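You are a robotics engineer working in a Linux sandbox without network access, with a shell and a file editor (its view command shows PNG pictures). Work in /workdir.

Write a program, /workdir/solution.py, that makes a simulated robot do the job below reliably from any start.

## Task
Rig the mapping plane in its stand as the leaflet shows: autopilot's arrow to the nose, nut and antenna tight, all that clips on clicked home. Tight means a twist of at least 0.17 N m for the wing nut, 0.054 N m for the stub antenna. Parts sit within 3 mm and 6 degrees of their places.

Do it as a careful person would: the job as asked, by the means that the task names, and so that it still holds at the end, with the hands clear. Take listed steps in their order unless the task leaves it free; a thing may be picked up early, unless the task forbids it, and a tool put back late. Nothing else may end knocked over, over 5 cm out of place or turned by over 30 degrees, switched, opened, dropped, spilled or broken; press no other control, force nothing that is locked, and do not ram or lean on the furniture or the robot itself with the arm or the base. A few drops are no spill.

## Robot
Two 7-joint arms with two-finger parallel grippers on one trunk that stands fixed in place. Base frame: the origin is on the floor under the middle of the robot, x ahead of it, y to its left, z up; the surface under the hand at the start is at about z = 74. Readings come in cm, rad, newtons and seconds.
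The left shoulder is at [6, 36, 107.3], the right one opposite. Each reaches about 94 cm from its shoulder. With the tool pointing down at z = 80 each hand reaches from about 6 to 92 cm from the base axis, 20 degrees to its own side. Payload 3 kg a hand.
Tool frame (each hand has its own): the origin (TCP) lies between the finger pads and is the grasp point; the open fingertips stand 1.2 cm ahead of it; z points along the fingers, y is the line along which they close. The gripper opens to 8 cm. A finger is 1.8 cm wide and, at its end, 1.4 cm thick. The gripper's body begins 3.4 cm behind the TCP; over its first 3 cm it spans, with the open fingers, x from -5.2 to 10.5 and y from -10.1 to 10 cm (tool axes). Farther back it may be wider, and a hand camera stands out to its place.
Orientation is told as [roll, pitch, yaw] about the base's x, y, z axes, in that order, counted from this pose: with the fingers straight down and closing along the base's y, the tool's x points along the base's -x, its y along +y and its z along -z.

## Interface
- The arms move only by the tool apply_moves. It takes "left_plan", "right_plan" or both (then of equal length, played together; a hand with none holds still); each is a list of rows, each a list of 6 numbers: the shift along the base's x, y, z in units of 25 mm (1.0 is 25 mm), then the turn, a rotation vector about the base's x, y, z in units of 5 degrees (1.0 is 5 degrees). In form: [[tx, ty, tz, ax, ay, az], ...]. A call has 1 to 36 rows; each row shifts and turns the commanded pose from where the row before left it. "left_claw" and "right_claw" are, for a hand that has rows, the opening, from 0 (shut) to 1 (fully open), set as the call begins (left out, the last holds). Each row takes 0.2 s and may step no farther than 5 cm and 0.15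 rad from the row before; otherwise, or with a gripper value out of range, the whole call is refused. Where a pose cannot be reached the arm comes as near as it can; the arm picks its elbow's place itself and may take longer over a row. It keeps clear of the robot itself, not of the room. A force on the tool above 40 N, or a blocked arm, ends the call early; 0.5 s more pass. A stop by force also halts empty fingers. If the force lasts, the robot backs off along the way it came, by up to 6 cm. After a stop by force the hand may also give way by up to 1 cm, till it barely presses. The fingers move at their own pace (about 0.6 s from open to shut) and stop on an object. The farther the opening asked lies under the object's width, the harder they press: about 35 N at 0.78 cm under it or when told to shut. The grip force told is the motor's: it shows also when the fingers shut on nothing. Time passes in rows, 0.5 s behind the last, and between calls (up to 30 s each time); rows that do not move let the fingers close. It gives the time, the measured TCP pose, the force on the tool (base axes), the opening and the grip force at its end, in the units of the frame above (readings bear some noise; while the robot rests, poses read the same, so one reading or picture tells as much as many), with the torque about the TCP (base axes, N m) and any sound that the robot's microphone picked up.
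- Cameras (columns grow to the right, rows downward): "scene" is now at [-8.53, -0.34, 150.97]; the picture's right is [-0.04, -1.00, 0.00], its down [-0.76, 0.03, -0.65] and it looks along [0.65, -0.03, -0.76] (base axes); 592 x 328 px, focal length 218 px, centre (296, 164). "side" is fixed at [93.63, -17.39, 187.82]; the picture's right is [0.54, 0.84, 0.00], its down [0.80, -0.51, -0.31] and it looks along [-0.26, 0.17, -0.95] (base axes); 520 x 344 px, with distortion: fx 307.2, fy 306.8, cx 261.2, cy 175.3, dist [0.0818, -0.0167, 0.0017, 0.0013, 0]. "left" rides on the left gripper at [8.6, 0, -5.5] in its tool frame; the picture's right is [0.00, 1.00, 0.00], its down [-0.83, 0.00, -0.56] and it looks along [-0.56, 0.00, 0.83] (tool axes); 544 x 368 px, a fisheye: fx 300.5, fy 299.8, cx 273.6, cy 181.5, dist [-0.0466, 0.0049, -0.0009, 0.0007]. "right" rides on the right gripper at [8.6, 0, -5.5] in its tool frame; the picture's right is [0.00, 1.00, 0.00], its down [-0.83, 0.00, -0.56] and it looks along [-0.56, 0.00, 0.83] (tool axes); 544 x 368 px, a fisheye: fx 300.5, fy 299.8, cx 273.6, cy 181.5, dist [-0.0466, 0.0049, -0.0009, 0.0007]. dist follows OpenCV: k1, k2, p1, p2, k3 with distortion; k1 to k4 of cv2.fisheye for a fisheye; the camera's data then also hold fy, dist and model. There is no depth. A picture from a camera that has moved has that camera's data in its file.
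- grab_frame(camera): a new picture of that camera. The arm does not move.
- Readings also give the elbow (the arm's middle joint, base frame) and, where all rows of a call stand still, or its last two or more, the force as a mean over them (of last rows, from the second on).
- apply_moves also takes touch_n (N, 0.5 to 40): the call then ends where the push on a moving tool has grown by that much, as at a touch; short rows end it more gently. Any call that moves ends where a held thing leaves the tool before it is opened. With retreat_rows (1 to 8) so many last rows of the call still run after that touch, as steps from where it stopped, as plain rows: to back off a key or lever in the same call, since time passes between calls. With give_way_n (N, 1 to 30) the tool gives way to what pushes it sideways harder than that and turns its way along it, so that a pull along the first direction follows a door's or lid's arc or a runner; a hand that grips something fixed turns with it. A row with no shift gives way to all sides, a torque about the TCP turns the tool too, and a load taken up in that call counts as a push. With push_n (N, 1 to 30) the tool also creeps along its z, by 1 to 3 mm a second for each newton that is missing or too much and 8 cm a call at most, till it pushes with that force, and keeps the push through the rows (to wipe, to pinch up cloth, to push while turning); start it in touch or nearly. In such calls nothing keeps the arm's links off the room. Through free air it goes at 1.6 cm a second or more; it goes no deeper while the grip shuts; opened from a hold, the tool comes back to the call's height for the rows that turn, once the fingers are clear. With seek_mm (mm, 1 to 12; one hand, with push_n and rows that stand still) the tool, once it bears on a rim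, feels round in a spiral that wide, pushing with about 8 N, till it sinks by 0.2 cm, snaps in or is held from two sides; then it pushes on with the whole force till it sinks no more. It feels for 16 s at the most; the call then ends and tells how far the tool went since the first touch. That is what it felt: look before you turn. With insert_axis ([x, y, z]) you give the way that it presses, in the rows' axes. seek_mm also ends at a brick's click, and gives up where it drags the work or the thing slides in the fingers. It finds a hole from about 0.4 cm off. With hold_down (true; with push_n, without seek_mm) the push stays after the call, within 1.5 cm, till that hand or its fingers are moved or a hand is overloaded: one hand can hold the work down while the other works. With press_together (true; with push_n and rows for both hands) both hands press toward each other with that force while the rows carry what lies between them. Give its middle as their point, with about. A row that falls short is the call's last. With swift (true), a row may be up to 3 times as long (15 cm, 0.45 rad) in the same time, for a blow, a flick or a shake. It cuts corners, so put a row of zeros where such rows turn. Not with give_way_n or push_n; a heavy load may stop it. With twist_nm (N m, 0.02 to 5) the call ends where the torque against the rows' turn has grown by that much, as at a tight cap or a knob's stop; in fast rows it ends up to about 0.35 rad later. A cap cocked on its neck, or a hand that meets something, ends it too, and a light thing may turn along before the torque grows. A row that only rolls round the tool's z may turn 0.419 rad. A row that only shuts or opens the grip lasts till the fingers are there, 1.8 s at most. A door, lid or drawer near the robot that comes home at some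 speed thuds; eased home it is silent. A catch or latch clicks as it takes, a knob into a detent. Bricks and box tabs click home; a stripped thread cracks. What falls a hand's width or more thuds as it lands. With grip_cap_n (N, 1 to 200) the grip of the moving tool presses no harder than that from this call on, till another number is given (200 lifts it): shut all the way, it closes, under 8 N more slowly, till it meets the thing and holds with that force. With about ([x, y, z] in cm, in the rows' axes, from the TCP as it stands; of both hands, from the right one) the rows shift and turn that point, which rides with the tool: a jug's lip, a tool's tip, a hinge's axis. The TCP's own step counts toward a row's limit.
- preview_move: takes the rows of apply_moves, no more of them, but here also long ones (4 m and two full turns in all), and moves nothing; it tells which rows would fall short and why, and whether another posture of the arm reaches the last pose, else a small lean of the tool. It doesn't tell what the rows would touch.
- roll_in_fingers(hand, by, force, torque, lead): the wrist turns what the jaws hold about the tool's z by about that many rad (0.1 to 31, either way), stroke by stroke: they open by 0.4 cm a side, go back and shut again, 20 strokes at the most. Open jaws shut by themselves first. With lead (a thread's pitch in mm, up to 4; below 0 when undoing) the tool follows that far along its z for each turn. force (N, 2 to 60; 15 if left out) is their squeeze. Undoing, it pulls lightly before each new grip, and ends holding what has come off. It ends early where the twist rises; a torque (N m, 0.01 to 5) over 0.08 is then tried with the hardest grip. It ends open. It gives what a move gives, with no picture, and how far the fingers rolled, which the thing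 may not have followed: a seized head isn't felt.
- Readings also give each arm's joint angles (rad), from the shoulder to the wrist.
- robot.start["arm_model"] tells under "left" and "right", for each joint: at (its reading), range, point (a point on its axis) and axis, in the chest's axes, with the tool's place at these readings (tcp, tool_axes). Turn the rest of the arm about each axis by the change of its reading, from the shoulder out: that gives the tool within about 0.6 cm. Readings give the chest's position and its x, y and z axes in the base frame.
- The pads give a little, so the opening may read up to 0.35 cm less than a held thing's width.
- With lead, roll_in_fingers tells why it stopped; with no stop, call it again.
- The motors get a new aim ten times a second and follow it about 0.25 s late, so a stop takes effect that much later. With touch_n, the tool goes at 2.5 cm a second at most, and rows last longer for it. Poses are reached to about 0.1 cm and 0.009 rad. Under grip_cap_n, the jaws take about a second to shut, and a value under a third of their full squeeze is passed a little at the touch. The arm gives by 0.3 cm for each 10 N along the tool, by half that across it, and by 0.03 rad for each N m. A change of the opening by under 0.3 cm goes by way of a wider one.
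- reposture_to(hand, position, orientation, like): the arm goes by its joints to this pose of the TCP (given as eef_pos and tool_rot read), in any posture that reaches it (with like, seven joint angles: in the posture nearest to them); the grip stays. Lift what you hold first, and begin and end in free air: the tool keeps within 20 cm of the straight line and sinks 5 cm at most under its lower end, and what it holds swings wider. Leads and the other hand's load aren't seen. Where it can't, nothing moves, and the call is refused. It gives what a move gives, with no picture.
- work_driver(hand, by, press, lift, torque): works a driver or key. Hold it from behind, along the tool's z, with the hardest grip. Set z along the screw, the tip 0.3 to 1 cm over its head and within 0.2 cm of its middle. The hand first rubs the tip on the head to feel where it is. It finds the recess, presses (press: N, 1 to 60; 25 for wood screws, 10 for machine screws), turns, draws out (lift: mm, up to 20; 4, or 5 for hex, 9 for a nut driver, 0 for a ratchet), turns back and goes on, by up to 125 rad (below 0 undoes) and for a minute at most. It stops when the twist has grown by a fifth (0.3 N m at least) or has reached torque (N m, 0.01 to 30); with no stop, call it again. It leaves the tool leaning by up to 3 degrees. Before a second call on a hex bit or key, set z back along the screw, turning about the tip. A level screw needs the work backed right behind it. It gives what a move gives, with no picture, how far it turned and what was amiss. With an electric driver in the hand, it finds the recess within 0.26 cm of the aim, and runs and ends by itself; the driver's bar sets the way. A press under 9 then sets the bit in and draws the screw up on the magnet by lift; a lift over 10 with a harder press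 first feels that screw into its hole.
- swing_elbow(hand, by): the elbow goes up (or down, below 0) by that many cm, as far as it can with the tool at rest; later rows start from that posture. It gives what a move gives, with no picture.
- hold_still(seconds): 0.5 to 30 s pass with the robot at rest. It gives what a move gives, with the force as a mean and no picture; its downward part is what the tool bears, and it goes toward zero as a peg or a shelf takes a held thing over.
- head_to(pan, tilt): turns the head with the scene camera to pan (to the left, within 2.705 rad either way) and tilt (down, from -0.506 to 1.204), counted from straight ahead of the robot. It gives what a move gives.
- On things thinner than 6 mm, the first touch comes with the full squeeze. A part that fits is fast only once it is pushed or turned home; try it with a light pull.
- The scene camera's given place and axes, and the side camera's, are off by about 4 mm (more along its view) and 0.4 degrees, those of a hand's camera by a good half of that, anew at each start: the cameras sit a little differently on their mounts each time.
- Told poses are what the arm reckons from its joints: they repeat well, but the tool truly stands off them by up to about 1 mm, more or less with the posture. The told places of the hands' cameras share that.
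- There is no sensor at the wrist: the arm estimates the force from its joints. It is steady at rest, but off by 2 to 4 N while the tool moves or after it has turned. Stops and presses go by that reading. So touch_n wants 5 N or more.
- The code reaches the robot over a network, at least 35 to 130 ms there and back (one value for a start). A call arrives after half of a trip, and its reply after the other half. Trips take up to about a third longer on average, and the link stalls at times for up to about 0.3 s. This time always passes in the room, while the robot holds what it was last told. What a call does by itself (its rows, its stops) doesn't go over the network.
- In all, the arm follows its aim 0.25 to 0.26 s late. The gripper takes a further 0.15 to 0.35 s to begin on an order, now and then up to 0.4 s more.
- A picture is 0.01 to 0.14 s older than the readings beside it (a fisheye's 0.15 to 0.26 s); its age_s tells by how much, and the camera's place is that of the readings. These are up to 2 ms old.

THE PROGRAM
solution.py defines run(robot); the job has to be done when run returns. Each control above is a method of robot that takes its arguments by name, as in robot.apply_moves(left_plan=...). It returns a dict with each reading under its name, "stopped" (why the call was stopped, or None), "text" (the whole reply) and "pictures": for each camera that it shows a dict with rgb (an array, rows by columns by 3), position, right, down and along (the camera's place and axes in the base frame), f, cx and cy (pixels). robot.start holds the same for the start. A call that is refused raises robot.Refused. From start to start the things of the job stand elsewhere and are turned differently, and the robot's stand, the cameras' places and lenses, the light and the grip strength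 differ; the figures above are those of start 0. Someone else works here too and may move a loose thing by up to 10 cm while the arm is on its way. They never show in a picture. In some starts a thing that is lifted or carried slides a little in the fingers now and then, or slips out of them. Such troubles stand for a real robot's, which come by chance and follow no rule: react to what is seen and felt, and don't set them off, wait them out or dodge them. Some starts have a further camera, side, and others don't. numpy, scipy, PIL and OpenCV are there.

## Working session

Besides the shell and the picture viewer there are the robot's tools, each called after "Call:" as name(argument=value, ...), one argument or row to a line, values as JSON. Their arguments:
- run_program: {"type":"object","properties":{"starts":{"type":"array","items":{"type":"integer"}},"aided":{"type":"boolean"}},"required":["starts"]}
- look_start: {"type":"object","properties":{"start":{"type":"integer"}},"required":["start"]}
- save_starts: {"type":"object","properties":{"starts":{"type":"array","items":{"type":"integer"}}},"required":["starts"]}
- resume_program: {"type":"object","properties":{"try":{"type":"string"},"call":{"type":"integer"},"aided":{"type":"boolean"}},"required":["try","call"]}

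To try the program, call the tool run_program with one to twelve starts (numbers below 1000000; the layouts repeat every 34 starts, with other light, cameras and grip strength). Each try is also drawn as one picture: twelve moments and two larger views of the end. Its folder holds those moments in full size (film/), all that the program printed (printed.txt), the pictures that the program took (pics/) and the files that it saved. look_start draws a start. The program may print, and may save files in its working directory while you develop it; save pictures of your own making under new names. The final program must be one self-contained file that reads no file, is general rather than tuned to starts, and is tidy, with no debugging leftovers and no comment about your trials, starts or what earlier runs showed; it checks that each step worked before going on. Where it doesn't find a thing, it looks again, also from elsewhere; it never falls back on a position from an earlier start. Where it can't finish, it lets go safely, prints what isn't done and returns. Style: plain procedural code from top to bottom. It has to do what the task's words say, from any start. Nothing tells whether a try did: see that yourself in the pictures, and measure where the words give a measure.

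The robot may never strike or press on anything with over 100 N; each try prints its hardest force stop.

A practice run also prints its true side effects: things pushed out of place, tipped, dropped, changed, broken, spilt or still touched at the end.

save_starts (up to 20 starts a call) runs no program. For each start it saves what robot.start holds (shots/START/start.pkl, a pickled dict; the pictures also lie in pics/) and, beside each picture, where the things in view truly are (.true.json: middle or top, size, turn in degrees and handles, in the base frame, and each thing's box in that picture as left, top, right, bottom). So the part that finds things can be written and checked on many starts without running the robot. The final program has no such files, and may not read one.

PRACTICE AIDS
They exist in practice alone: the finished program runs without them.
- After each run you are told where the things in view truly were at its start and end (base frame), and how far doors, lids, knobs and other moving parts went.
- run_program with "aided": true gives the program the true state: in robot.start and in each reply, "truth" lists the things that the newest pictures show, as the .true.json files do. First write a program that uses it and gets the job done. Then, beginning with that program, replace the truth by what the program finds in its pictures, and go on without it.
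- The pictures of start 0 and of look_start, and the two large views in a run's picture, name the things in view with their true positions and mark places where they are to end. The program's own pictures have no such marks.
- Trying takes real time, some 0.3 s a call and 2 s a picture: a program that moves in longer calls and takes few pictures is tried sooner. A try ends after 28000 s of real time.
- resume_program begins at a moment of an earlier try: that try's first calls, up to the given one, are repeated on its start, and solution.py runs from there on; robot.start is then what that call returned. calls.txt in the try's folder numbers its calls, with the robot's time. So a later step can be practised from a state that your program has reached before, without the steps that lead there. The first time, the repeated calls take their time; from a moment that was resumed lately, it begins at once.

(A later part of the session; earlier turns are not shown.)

```bash
cd /workdir && cat sheet.py; echo ------; cat anom.py; echo ------; cat pat.py; echo -----; cat mont.py; ls runs/039_start118; head -5 runs/039_start118/calls.txt | cut -c1-300
```

```text
import sys,glob,cv2,numpy as np
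import os; RUN=os.environ.get('RUN','026'); out=sys.argv[1]; rows=[]
for spec in sys.argv[2:]:
    s,ks=spec.split(':')
    pics=[p for p in sorted(glob.glob(f'runs/{RUN}_start{s}/pics/*.png'),key=lambda p:int(p.split('/')[-1].split('_')[0])) if not p.split('/')[-1].startswith('000')]
    row=[]
    for k in map(int,ks.split(',')):
        im=cv2.resize(cv2.imread(pics[k]),(380,257),interpolation=cv2.INTER_AREA)
        cv2.putText(im,f'{s}:{k}',(4,18),0,0.6,(0,255,255),2); row.append(im)
    while len(row)<5: row.append(row[0]*0)
    rows.append(np.hstack(row))
cv2.imwrite(f'v/{out}.png',np.vstack(rows))
------
import sys,glob,re,cv2,json,numpy as np
rows=[]
for d in sorted(glob.glob(f'runs/{sys.argv[1]}_start*'),key=lambda s:int(s.split('start')[1])):
    L=[l.split() for l in open(d+'/calls.txt')]
    pics=[p for p in sorted(glob.glob(d+'/pics/*.png'),key=lambda p:int(p.split('/')[-1].split('_')[0])) if not p.split('/')[-1].startswith('000')]
    gaps=[];n=0;T=[]
    for l in L:
        if l[3]=='grab_frame': gaps.append(n); n=0; T.append(l[1])
        elif l[3]=='apply_moves': n+=1
        elif l[3]=='roll_in_fingers': n+=100
    assert len(gaps)==len(pics),(d,len(gaps),len(pics))
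    for k,g in enumerate(gaps):
        ok = g in (0,1,2) or g>100 or (g==4 and (gaps[k+1:k+2]==[5] or (gaps[k+1:k+2]==[1] and gaps[k+2]>=7))) or (g==5 and gaps[k-1]==4) or (g==7 and gaps[k-2]==4)
        if not ok:
            P=[json.load(open(p[:-3]+'json'))['position'] for p in pics[k-1:k+1]]
            print(d[-7:],k,T[k],gaps[k-3:k],g,gaps[k+1:k+5],pics[k].split('/')[-1],np.round(P).astype(int).tolist())
------
import sys,glob,re
for d in sorted(glob.glob(f'runs/{sys.argv[1]}_start*'),key=lambda s:int(s.split('start')[1])):
    L=[l.split() for l in open(d+'/calls.txt')]
    s=''.join({'apply_moves':'m','grab_frame':'g','reposture_to':'','roll_in_fingers':'R'}.get(l[3],'?') for l in L)
    print(d[-7:],re.sub(r'm+',lambda m:str(len(m[0])) if len(m[0])>1 else '',s).replace('g','.'))
    extra=[' '.join(l) for l in L if len(l)>4]
    if extra: print('   ',extra[:20])
-----
import glob,sys,re,json,numpy as np,cv2
run=sys.argv[1]
tiles=[]
for d in sorted(glob.glob(f'runs/{run}_start*'),key=lambda s:int(s.split('start')[1])):
    f=sorted(glob.glob(d+'/film/*.png'))[-1]
    im=cv2.imread(f); h,w=im.shape[:2]
    hsv=cv2.cvtColor(im,cv2.COLOR_BGR2HSV)
    m=(hsv[...,0]<16)&(hsv[...,0]>5)&(hsv[...,1]>170)&(hsv[...,2]>90)
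    ys,xs=np.nonzero(m); cx,cy=int(np.median(xs)),int(np.median(ys))
    s=w/592
    x0,y0=int(cx-100*s),int(cy-75*s)
    c=im[max(y0,0):y0+int(125*s),max(x0,0):x0+int(200*s)]
    c=cv2.resize(c,(520,325),interpolation=cv2.INTER_CUBIC)
    cv2.putText(c,d.split('_')[-1],(4,18),0,0.6,(0,255,255),2)
    tiles.append(c)
while len(tiles)%3: tiles.append(tiles[0]*0)
cv2.imwrite(f'v/mont_{run}.png',np.vstack([np.hstack(tiles[i:i+3]) for i in range(0,len(tiles),3)]))
print(im.shape)
calls.txt
film
film.png
pics
printed.txt
solution.py
1 1.9 s apply_moves
2 2.0 s grab_frame
3 2.1 s grab_frame
4 4.0 s apply_moves
5 4.1 s grab_frame
```

View /workdir/v/mont_039.png

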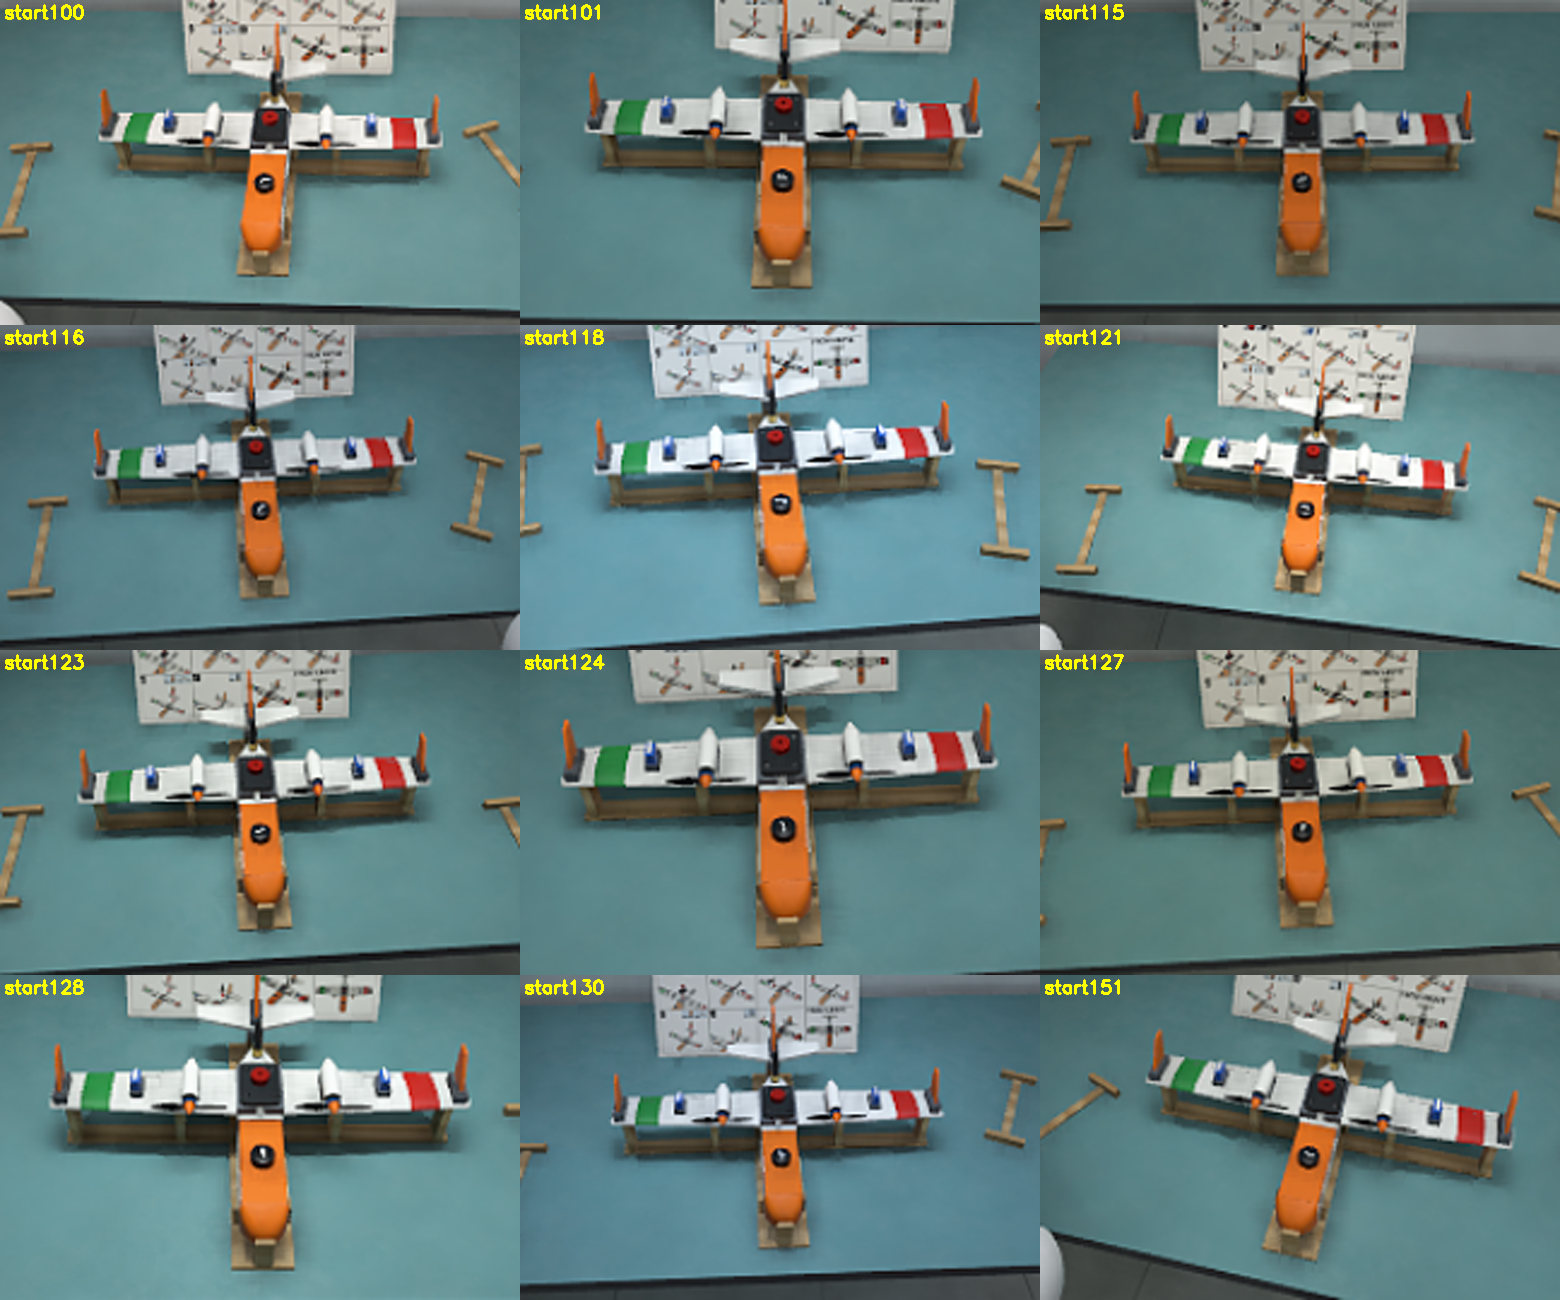

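View /workdir/runs/039_start118/film.png

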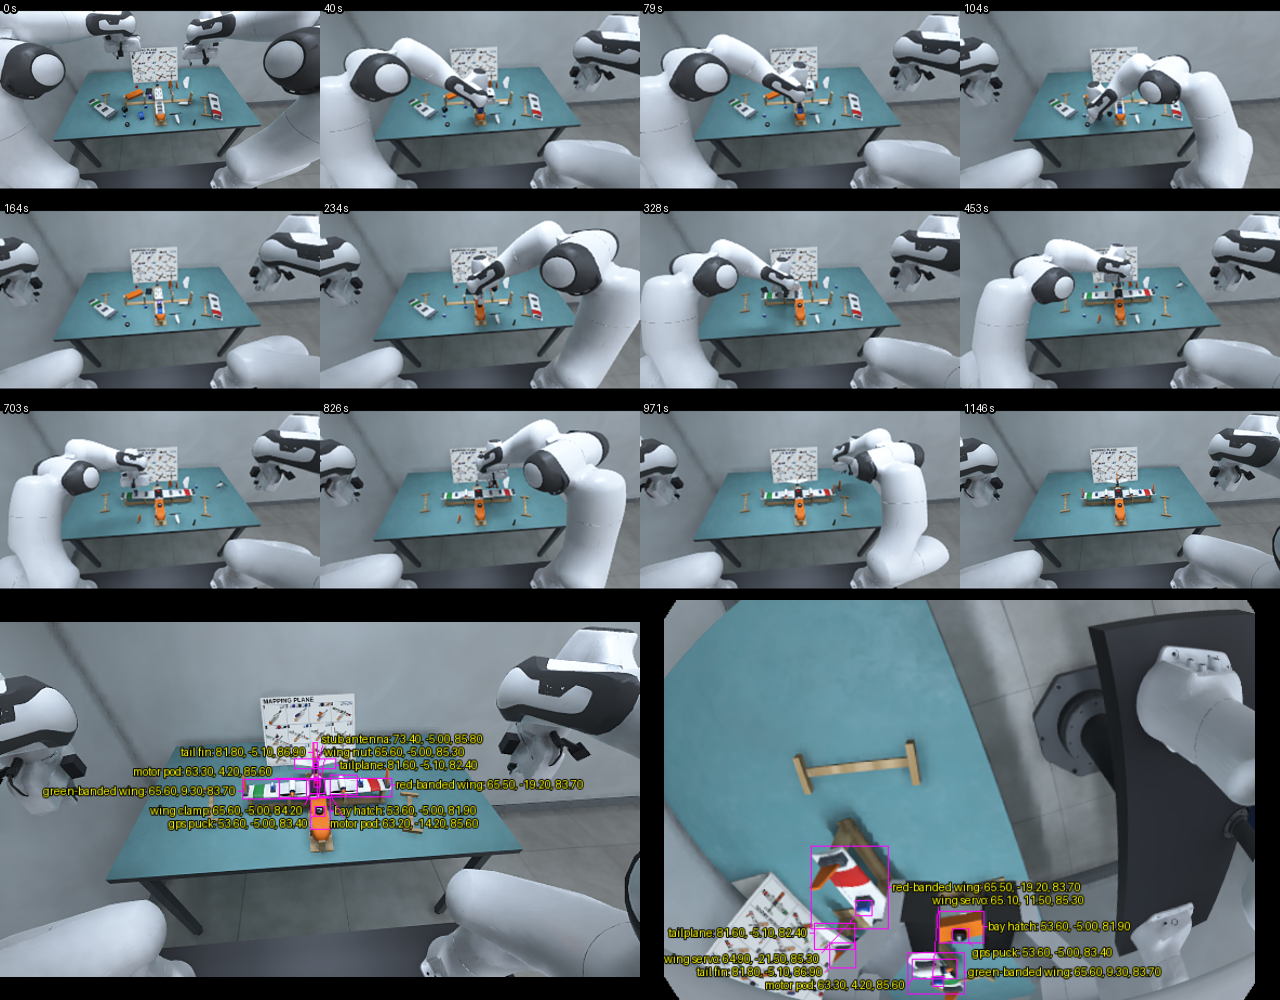

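```bash
cd /workdir && RUN=039 python sheet.py a1 115:20,21,22,23,24 116:19,20,21,22,23 128:18,19,20,21,22 118:116,117,118,119,120 118:97,98,99,100,101 && RUN=039 python sheet.py a2 115:28,29,30,31,32 121:79,80,81,114,147 123:42,43,44,45,46 127:18,19,20,83,92 128:82,83,84,91,92 130:28,29,30,31,32 && RUN=039 python sheet.py a3 151:16,17,18,26,27 151:51,52,53,60,61 151:73,74,75,76,82 151:95,96,97,98,99 123:111,112,115,116,121 130:115,116,117,118,119
```

```text
(no output)
```

View /workdir/v/a1.png

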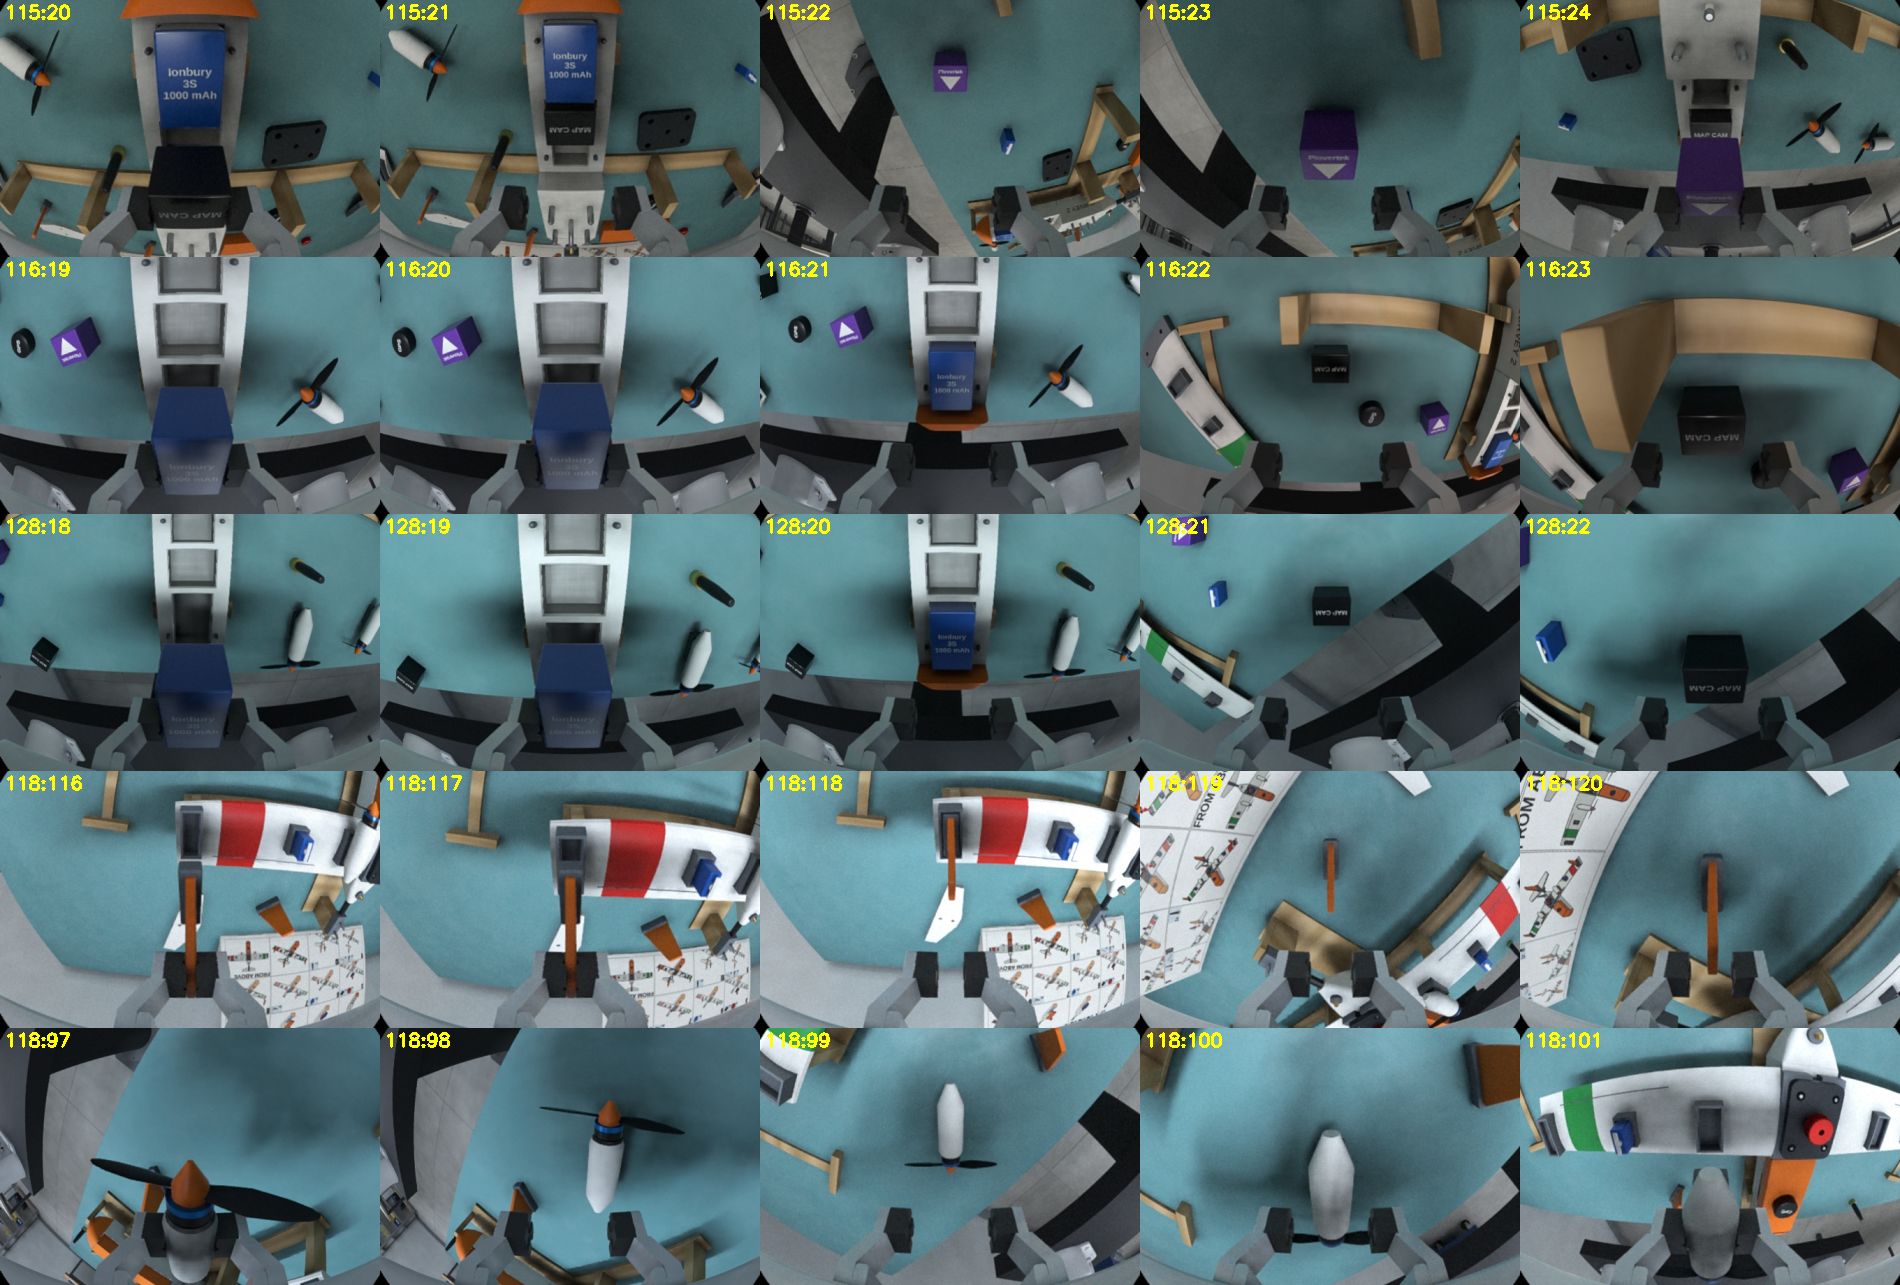

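View /workdir/v/a2.png

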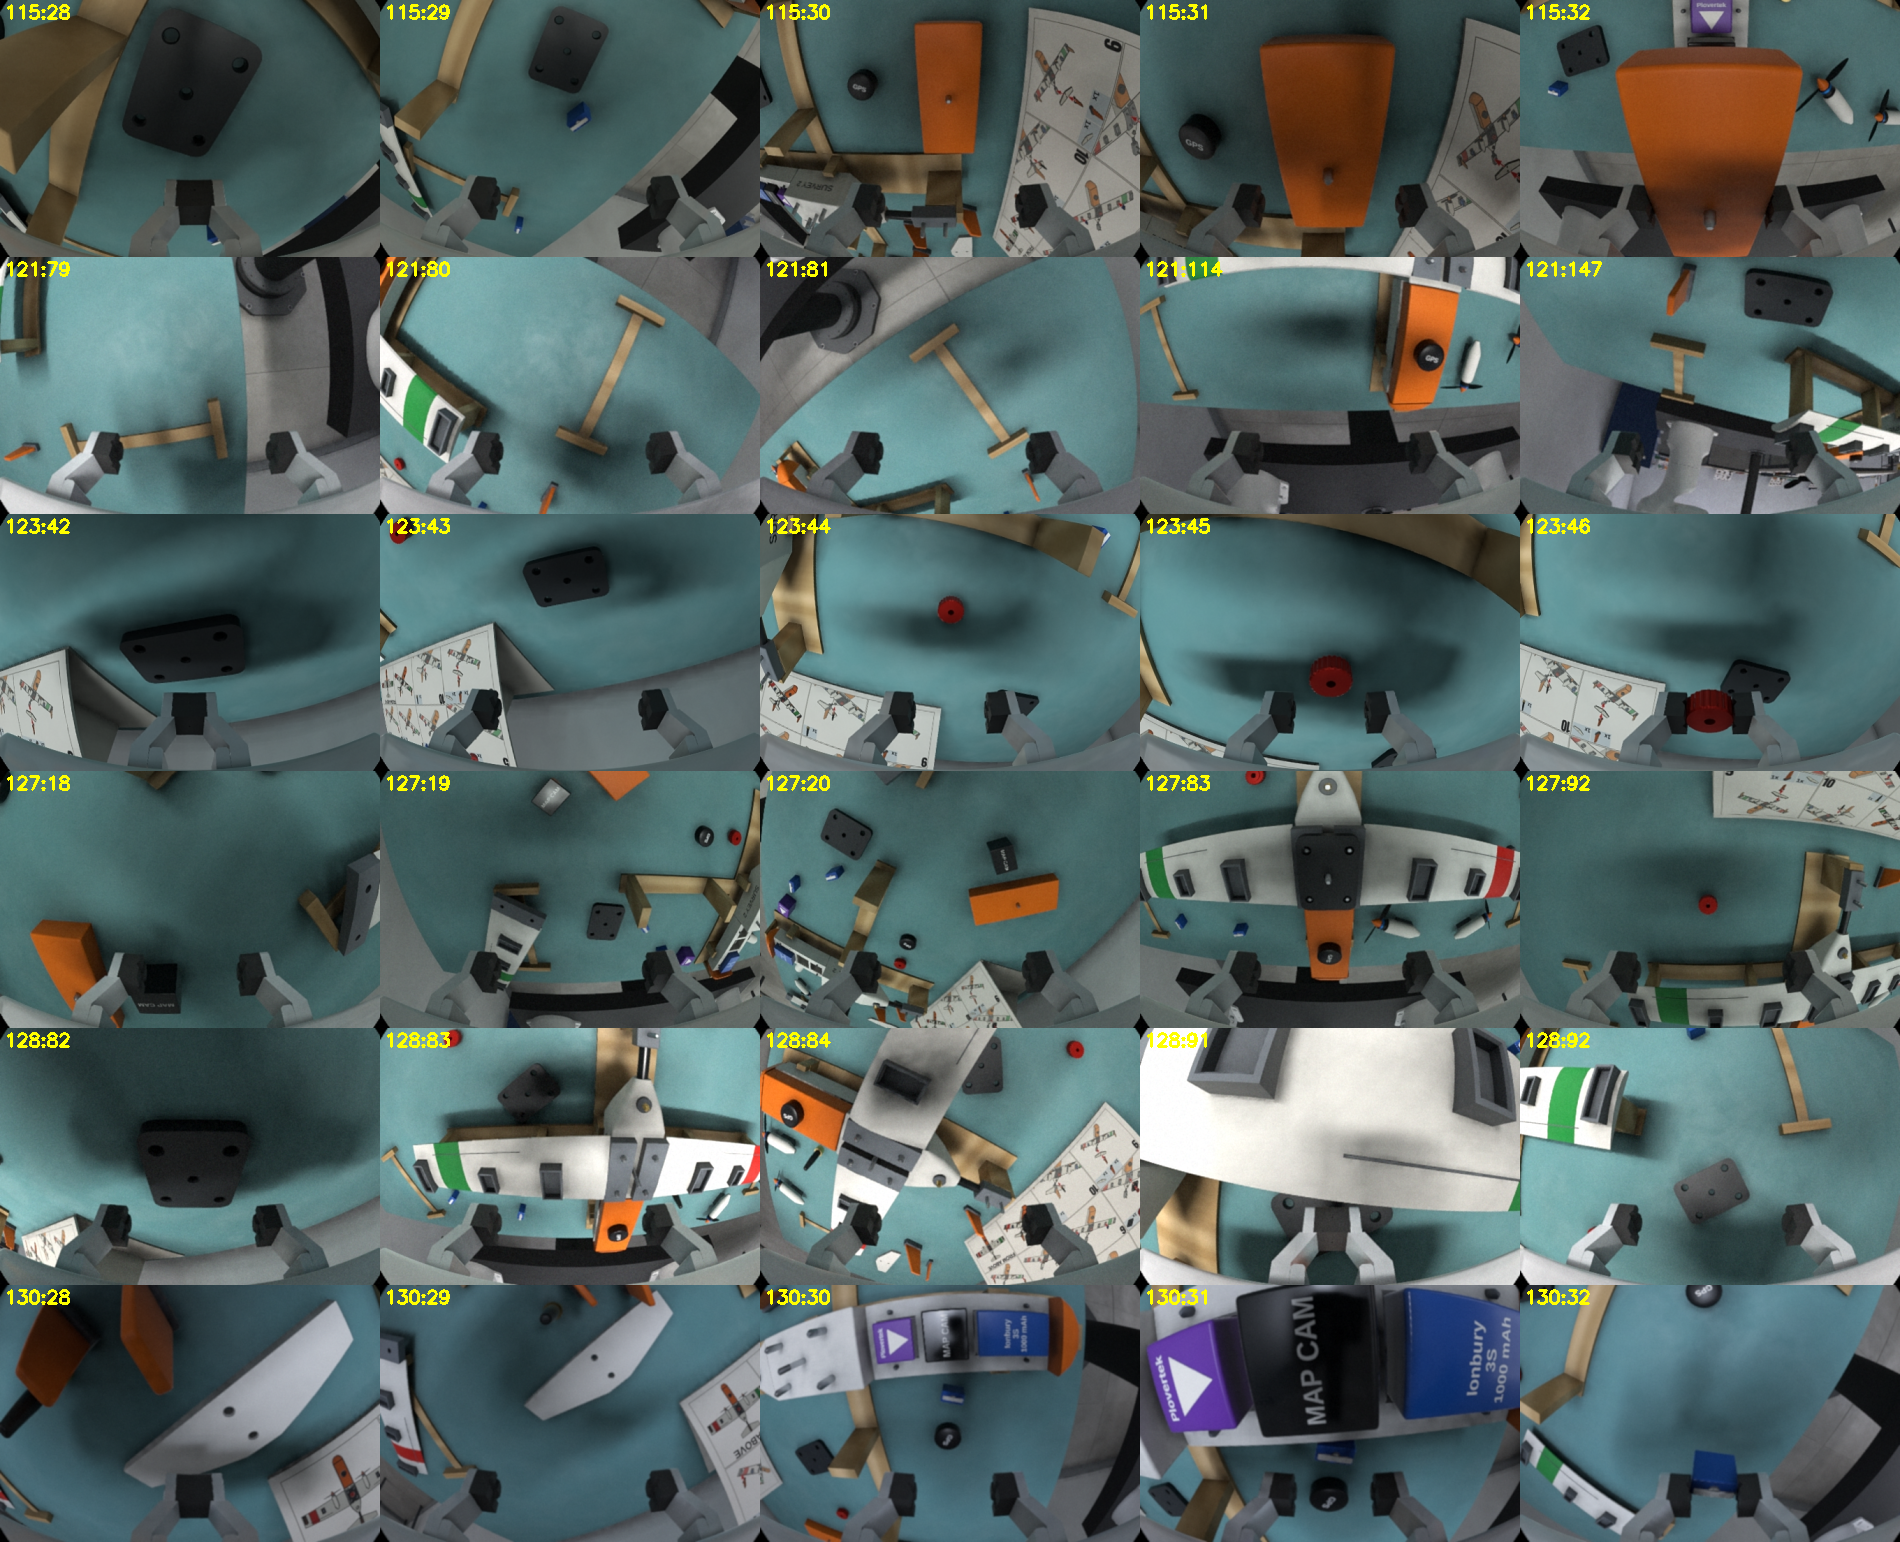

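View /workdir/v/a3.png

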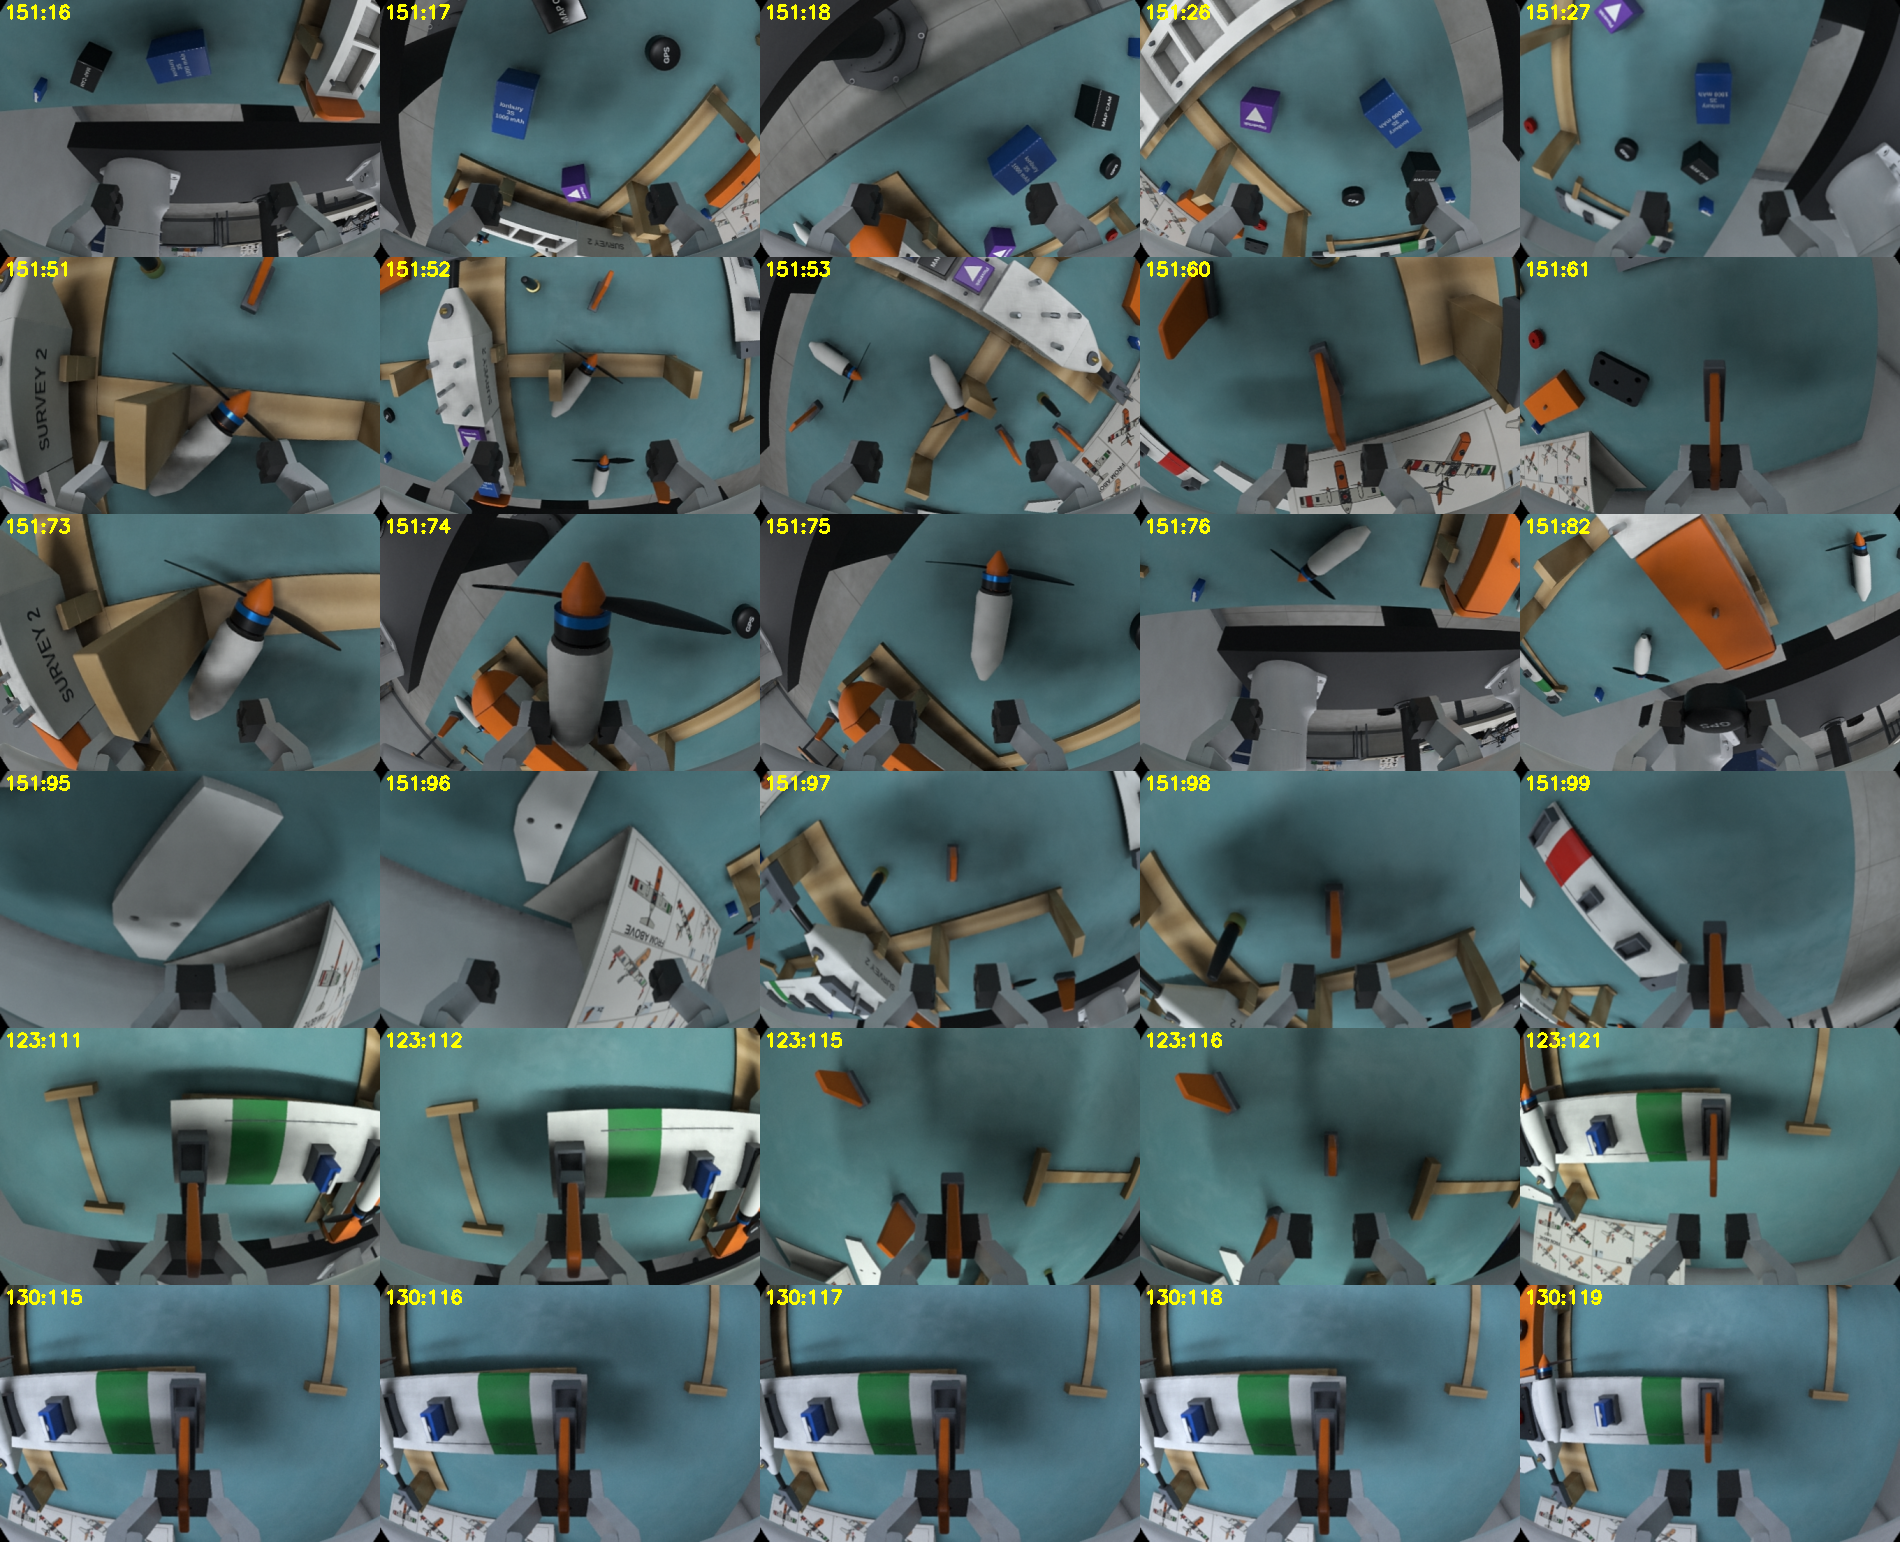

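```bash
cd /workdir && RUN=039 python sheet.py a1 116:26,29,30,31,32 128:25,28,29,30,31 118:22,23,24,25,26 118:30,31,32,33,35 121:27,28,29,30,31 128:32,33,34,35,36 && RUN=039 python sheet.py a2 151:12,13,14,15,16 121:57,58,59,60,61 121:76,77,78,79,146 127:16,17,81,82,91 124:28,29,30,31,32 151:41,42,43,44,50; awk 'NR>=62 && NR<=135 {printf "%s:%s:%s  ", $1,$2,substr($4,1,4)} END{print ""}' runs/039_start118/calls.txt
```

```text
62:91.0:grab  63:92.9:appl  64:94.3:appl  65:95.5:appl  66:98.5:appl  67:98.6:grab  68:99.8:appl  69:102.2:appl  70:104.3:appl  71:105.7:appl  72:107.2:appl  73:107.3:grab  74:111.9:appl  75:113.3:repo  76:113.4:grab  77:116.5:appl  78:116.6:grab  79:124.1:appl  80:125.7:repo  81:125.9:grab  82:129.8:appl  83:129.9:grab  84:134.6:appl  85:134.6:grab  86:136.4:appl  87:136.5:grab  88:138.5:appl  89:139.8:appl  90:141.0:appl  91:144.2:appl  92:144.4:grab  93:146.3:appl  94:146.4:grab  95:148.2:appl  96:149.2:appl  97:153.5:appl  98:155.3:appl  99:156.0:appl  100:157.4:appl  101:159.0:appl  102:159.1:grab  103:164.4:appl  104:166.2:repo  105:170.6:appl  106:170.7:grab  107:172.5:appl  108:172.6:grab  109:174.9:appl  110:176.8:appl  111:177.9:appl  112:181.4:appl  113:181.4:grab  114:182.9:appl  115:183.0:grab  116:184.7:appl  117:185.7:appl  118:190.8:appl  119:192.6:appl  120:193.3:appl  121:195.0:appl  122:196.6:appl  123:196.7:grab  124:202.3:appl  125:203.9:repo  126:209.1:appl  127:210.9:repo  128:211.0:grab  129:212.8:appl  130:212.9:grab  131:214.7:appl  132:216.6:appl  133:217.8:appl  134:220.8:appl  135:220.9:grab  
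```

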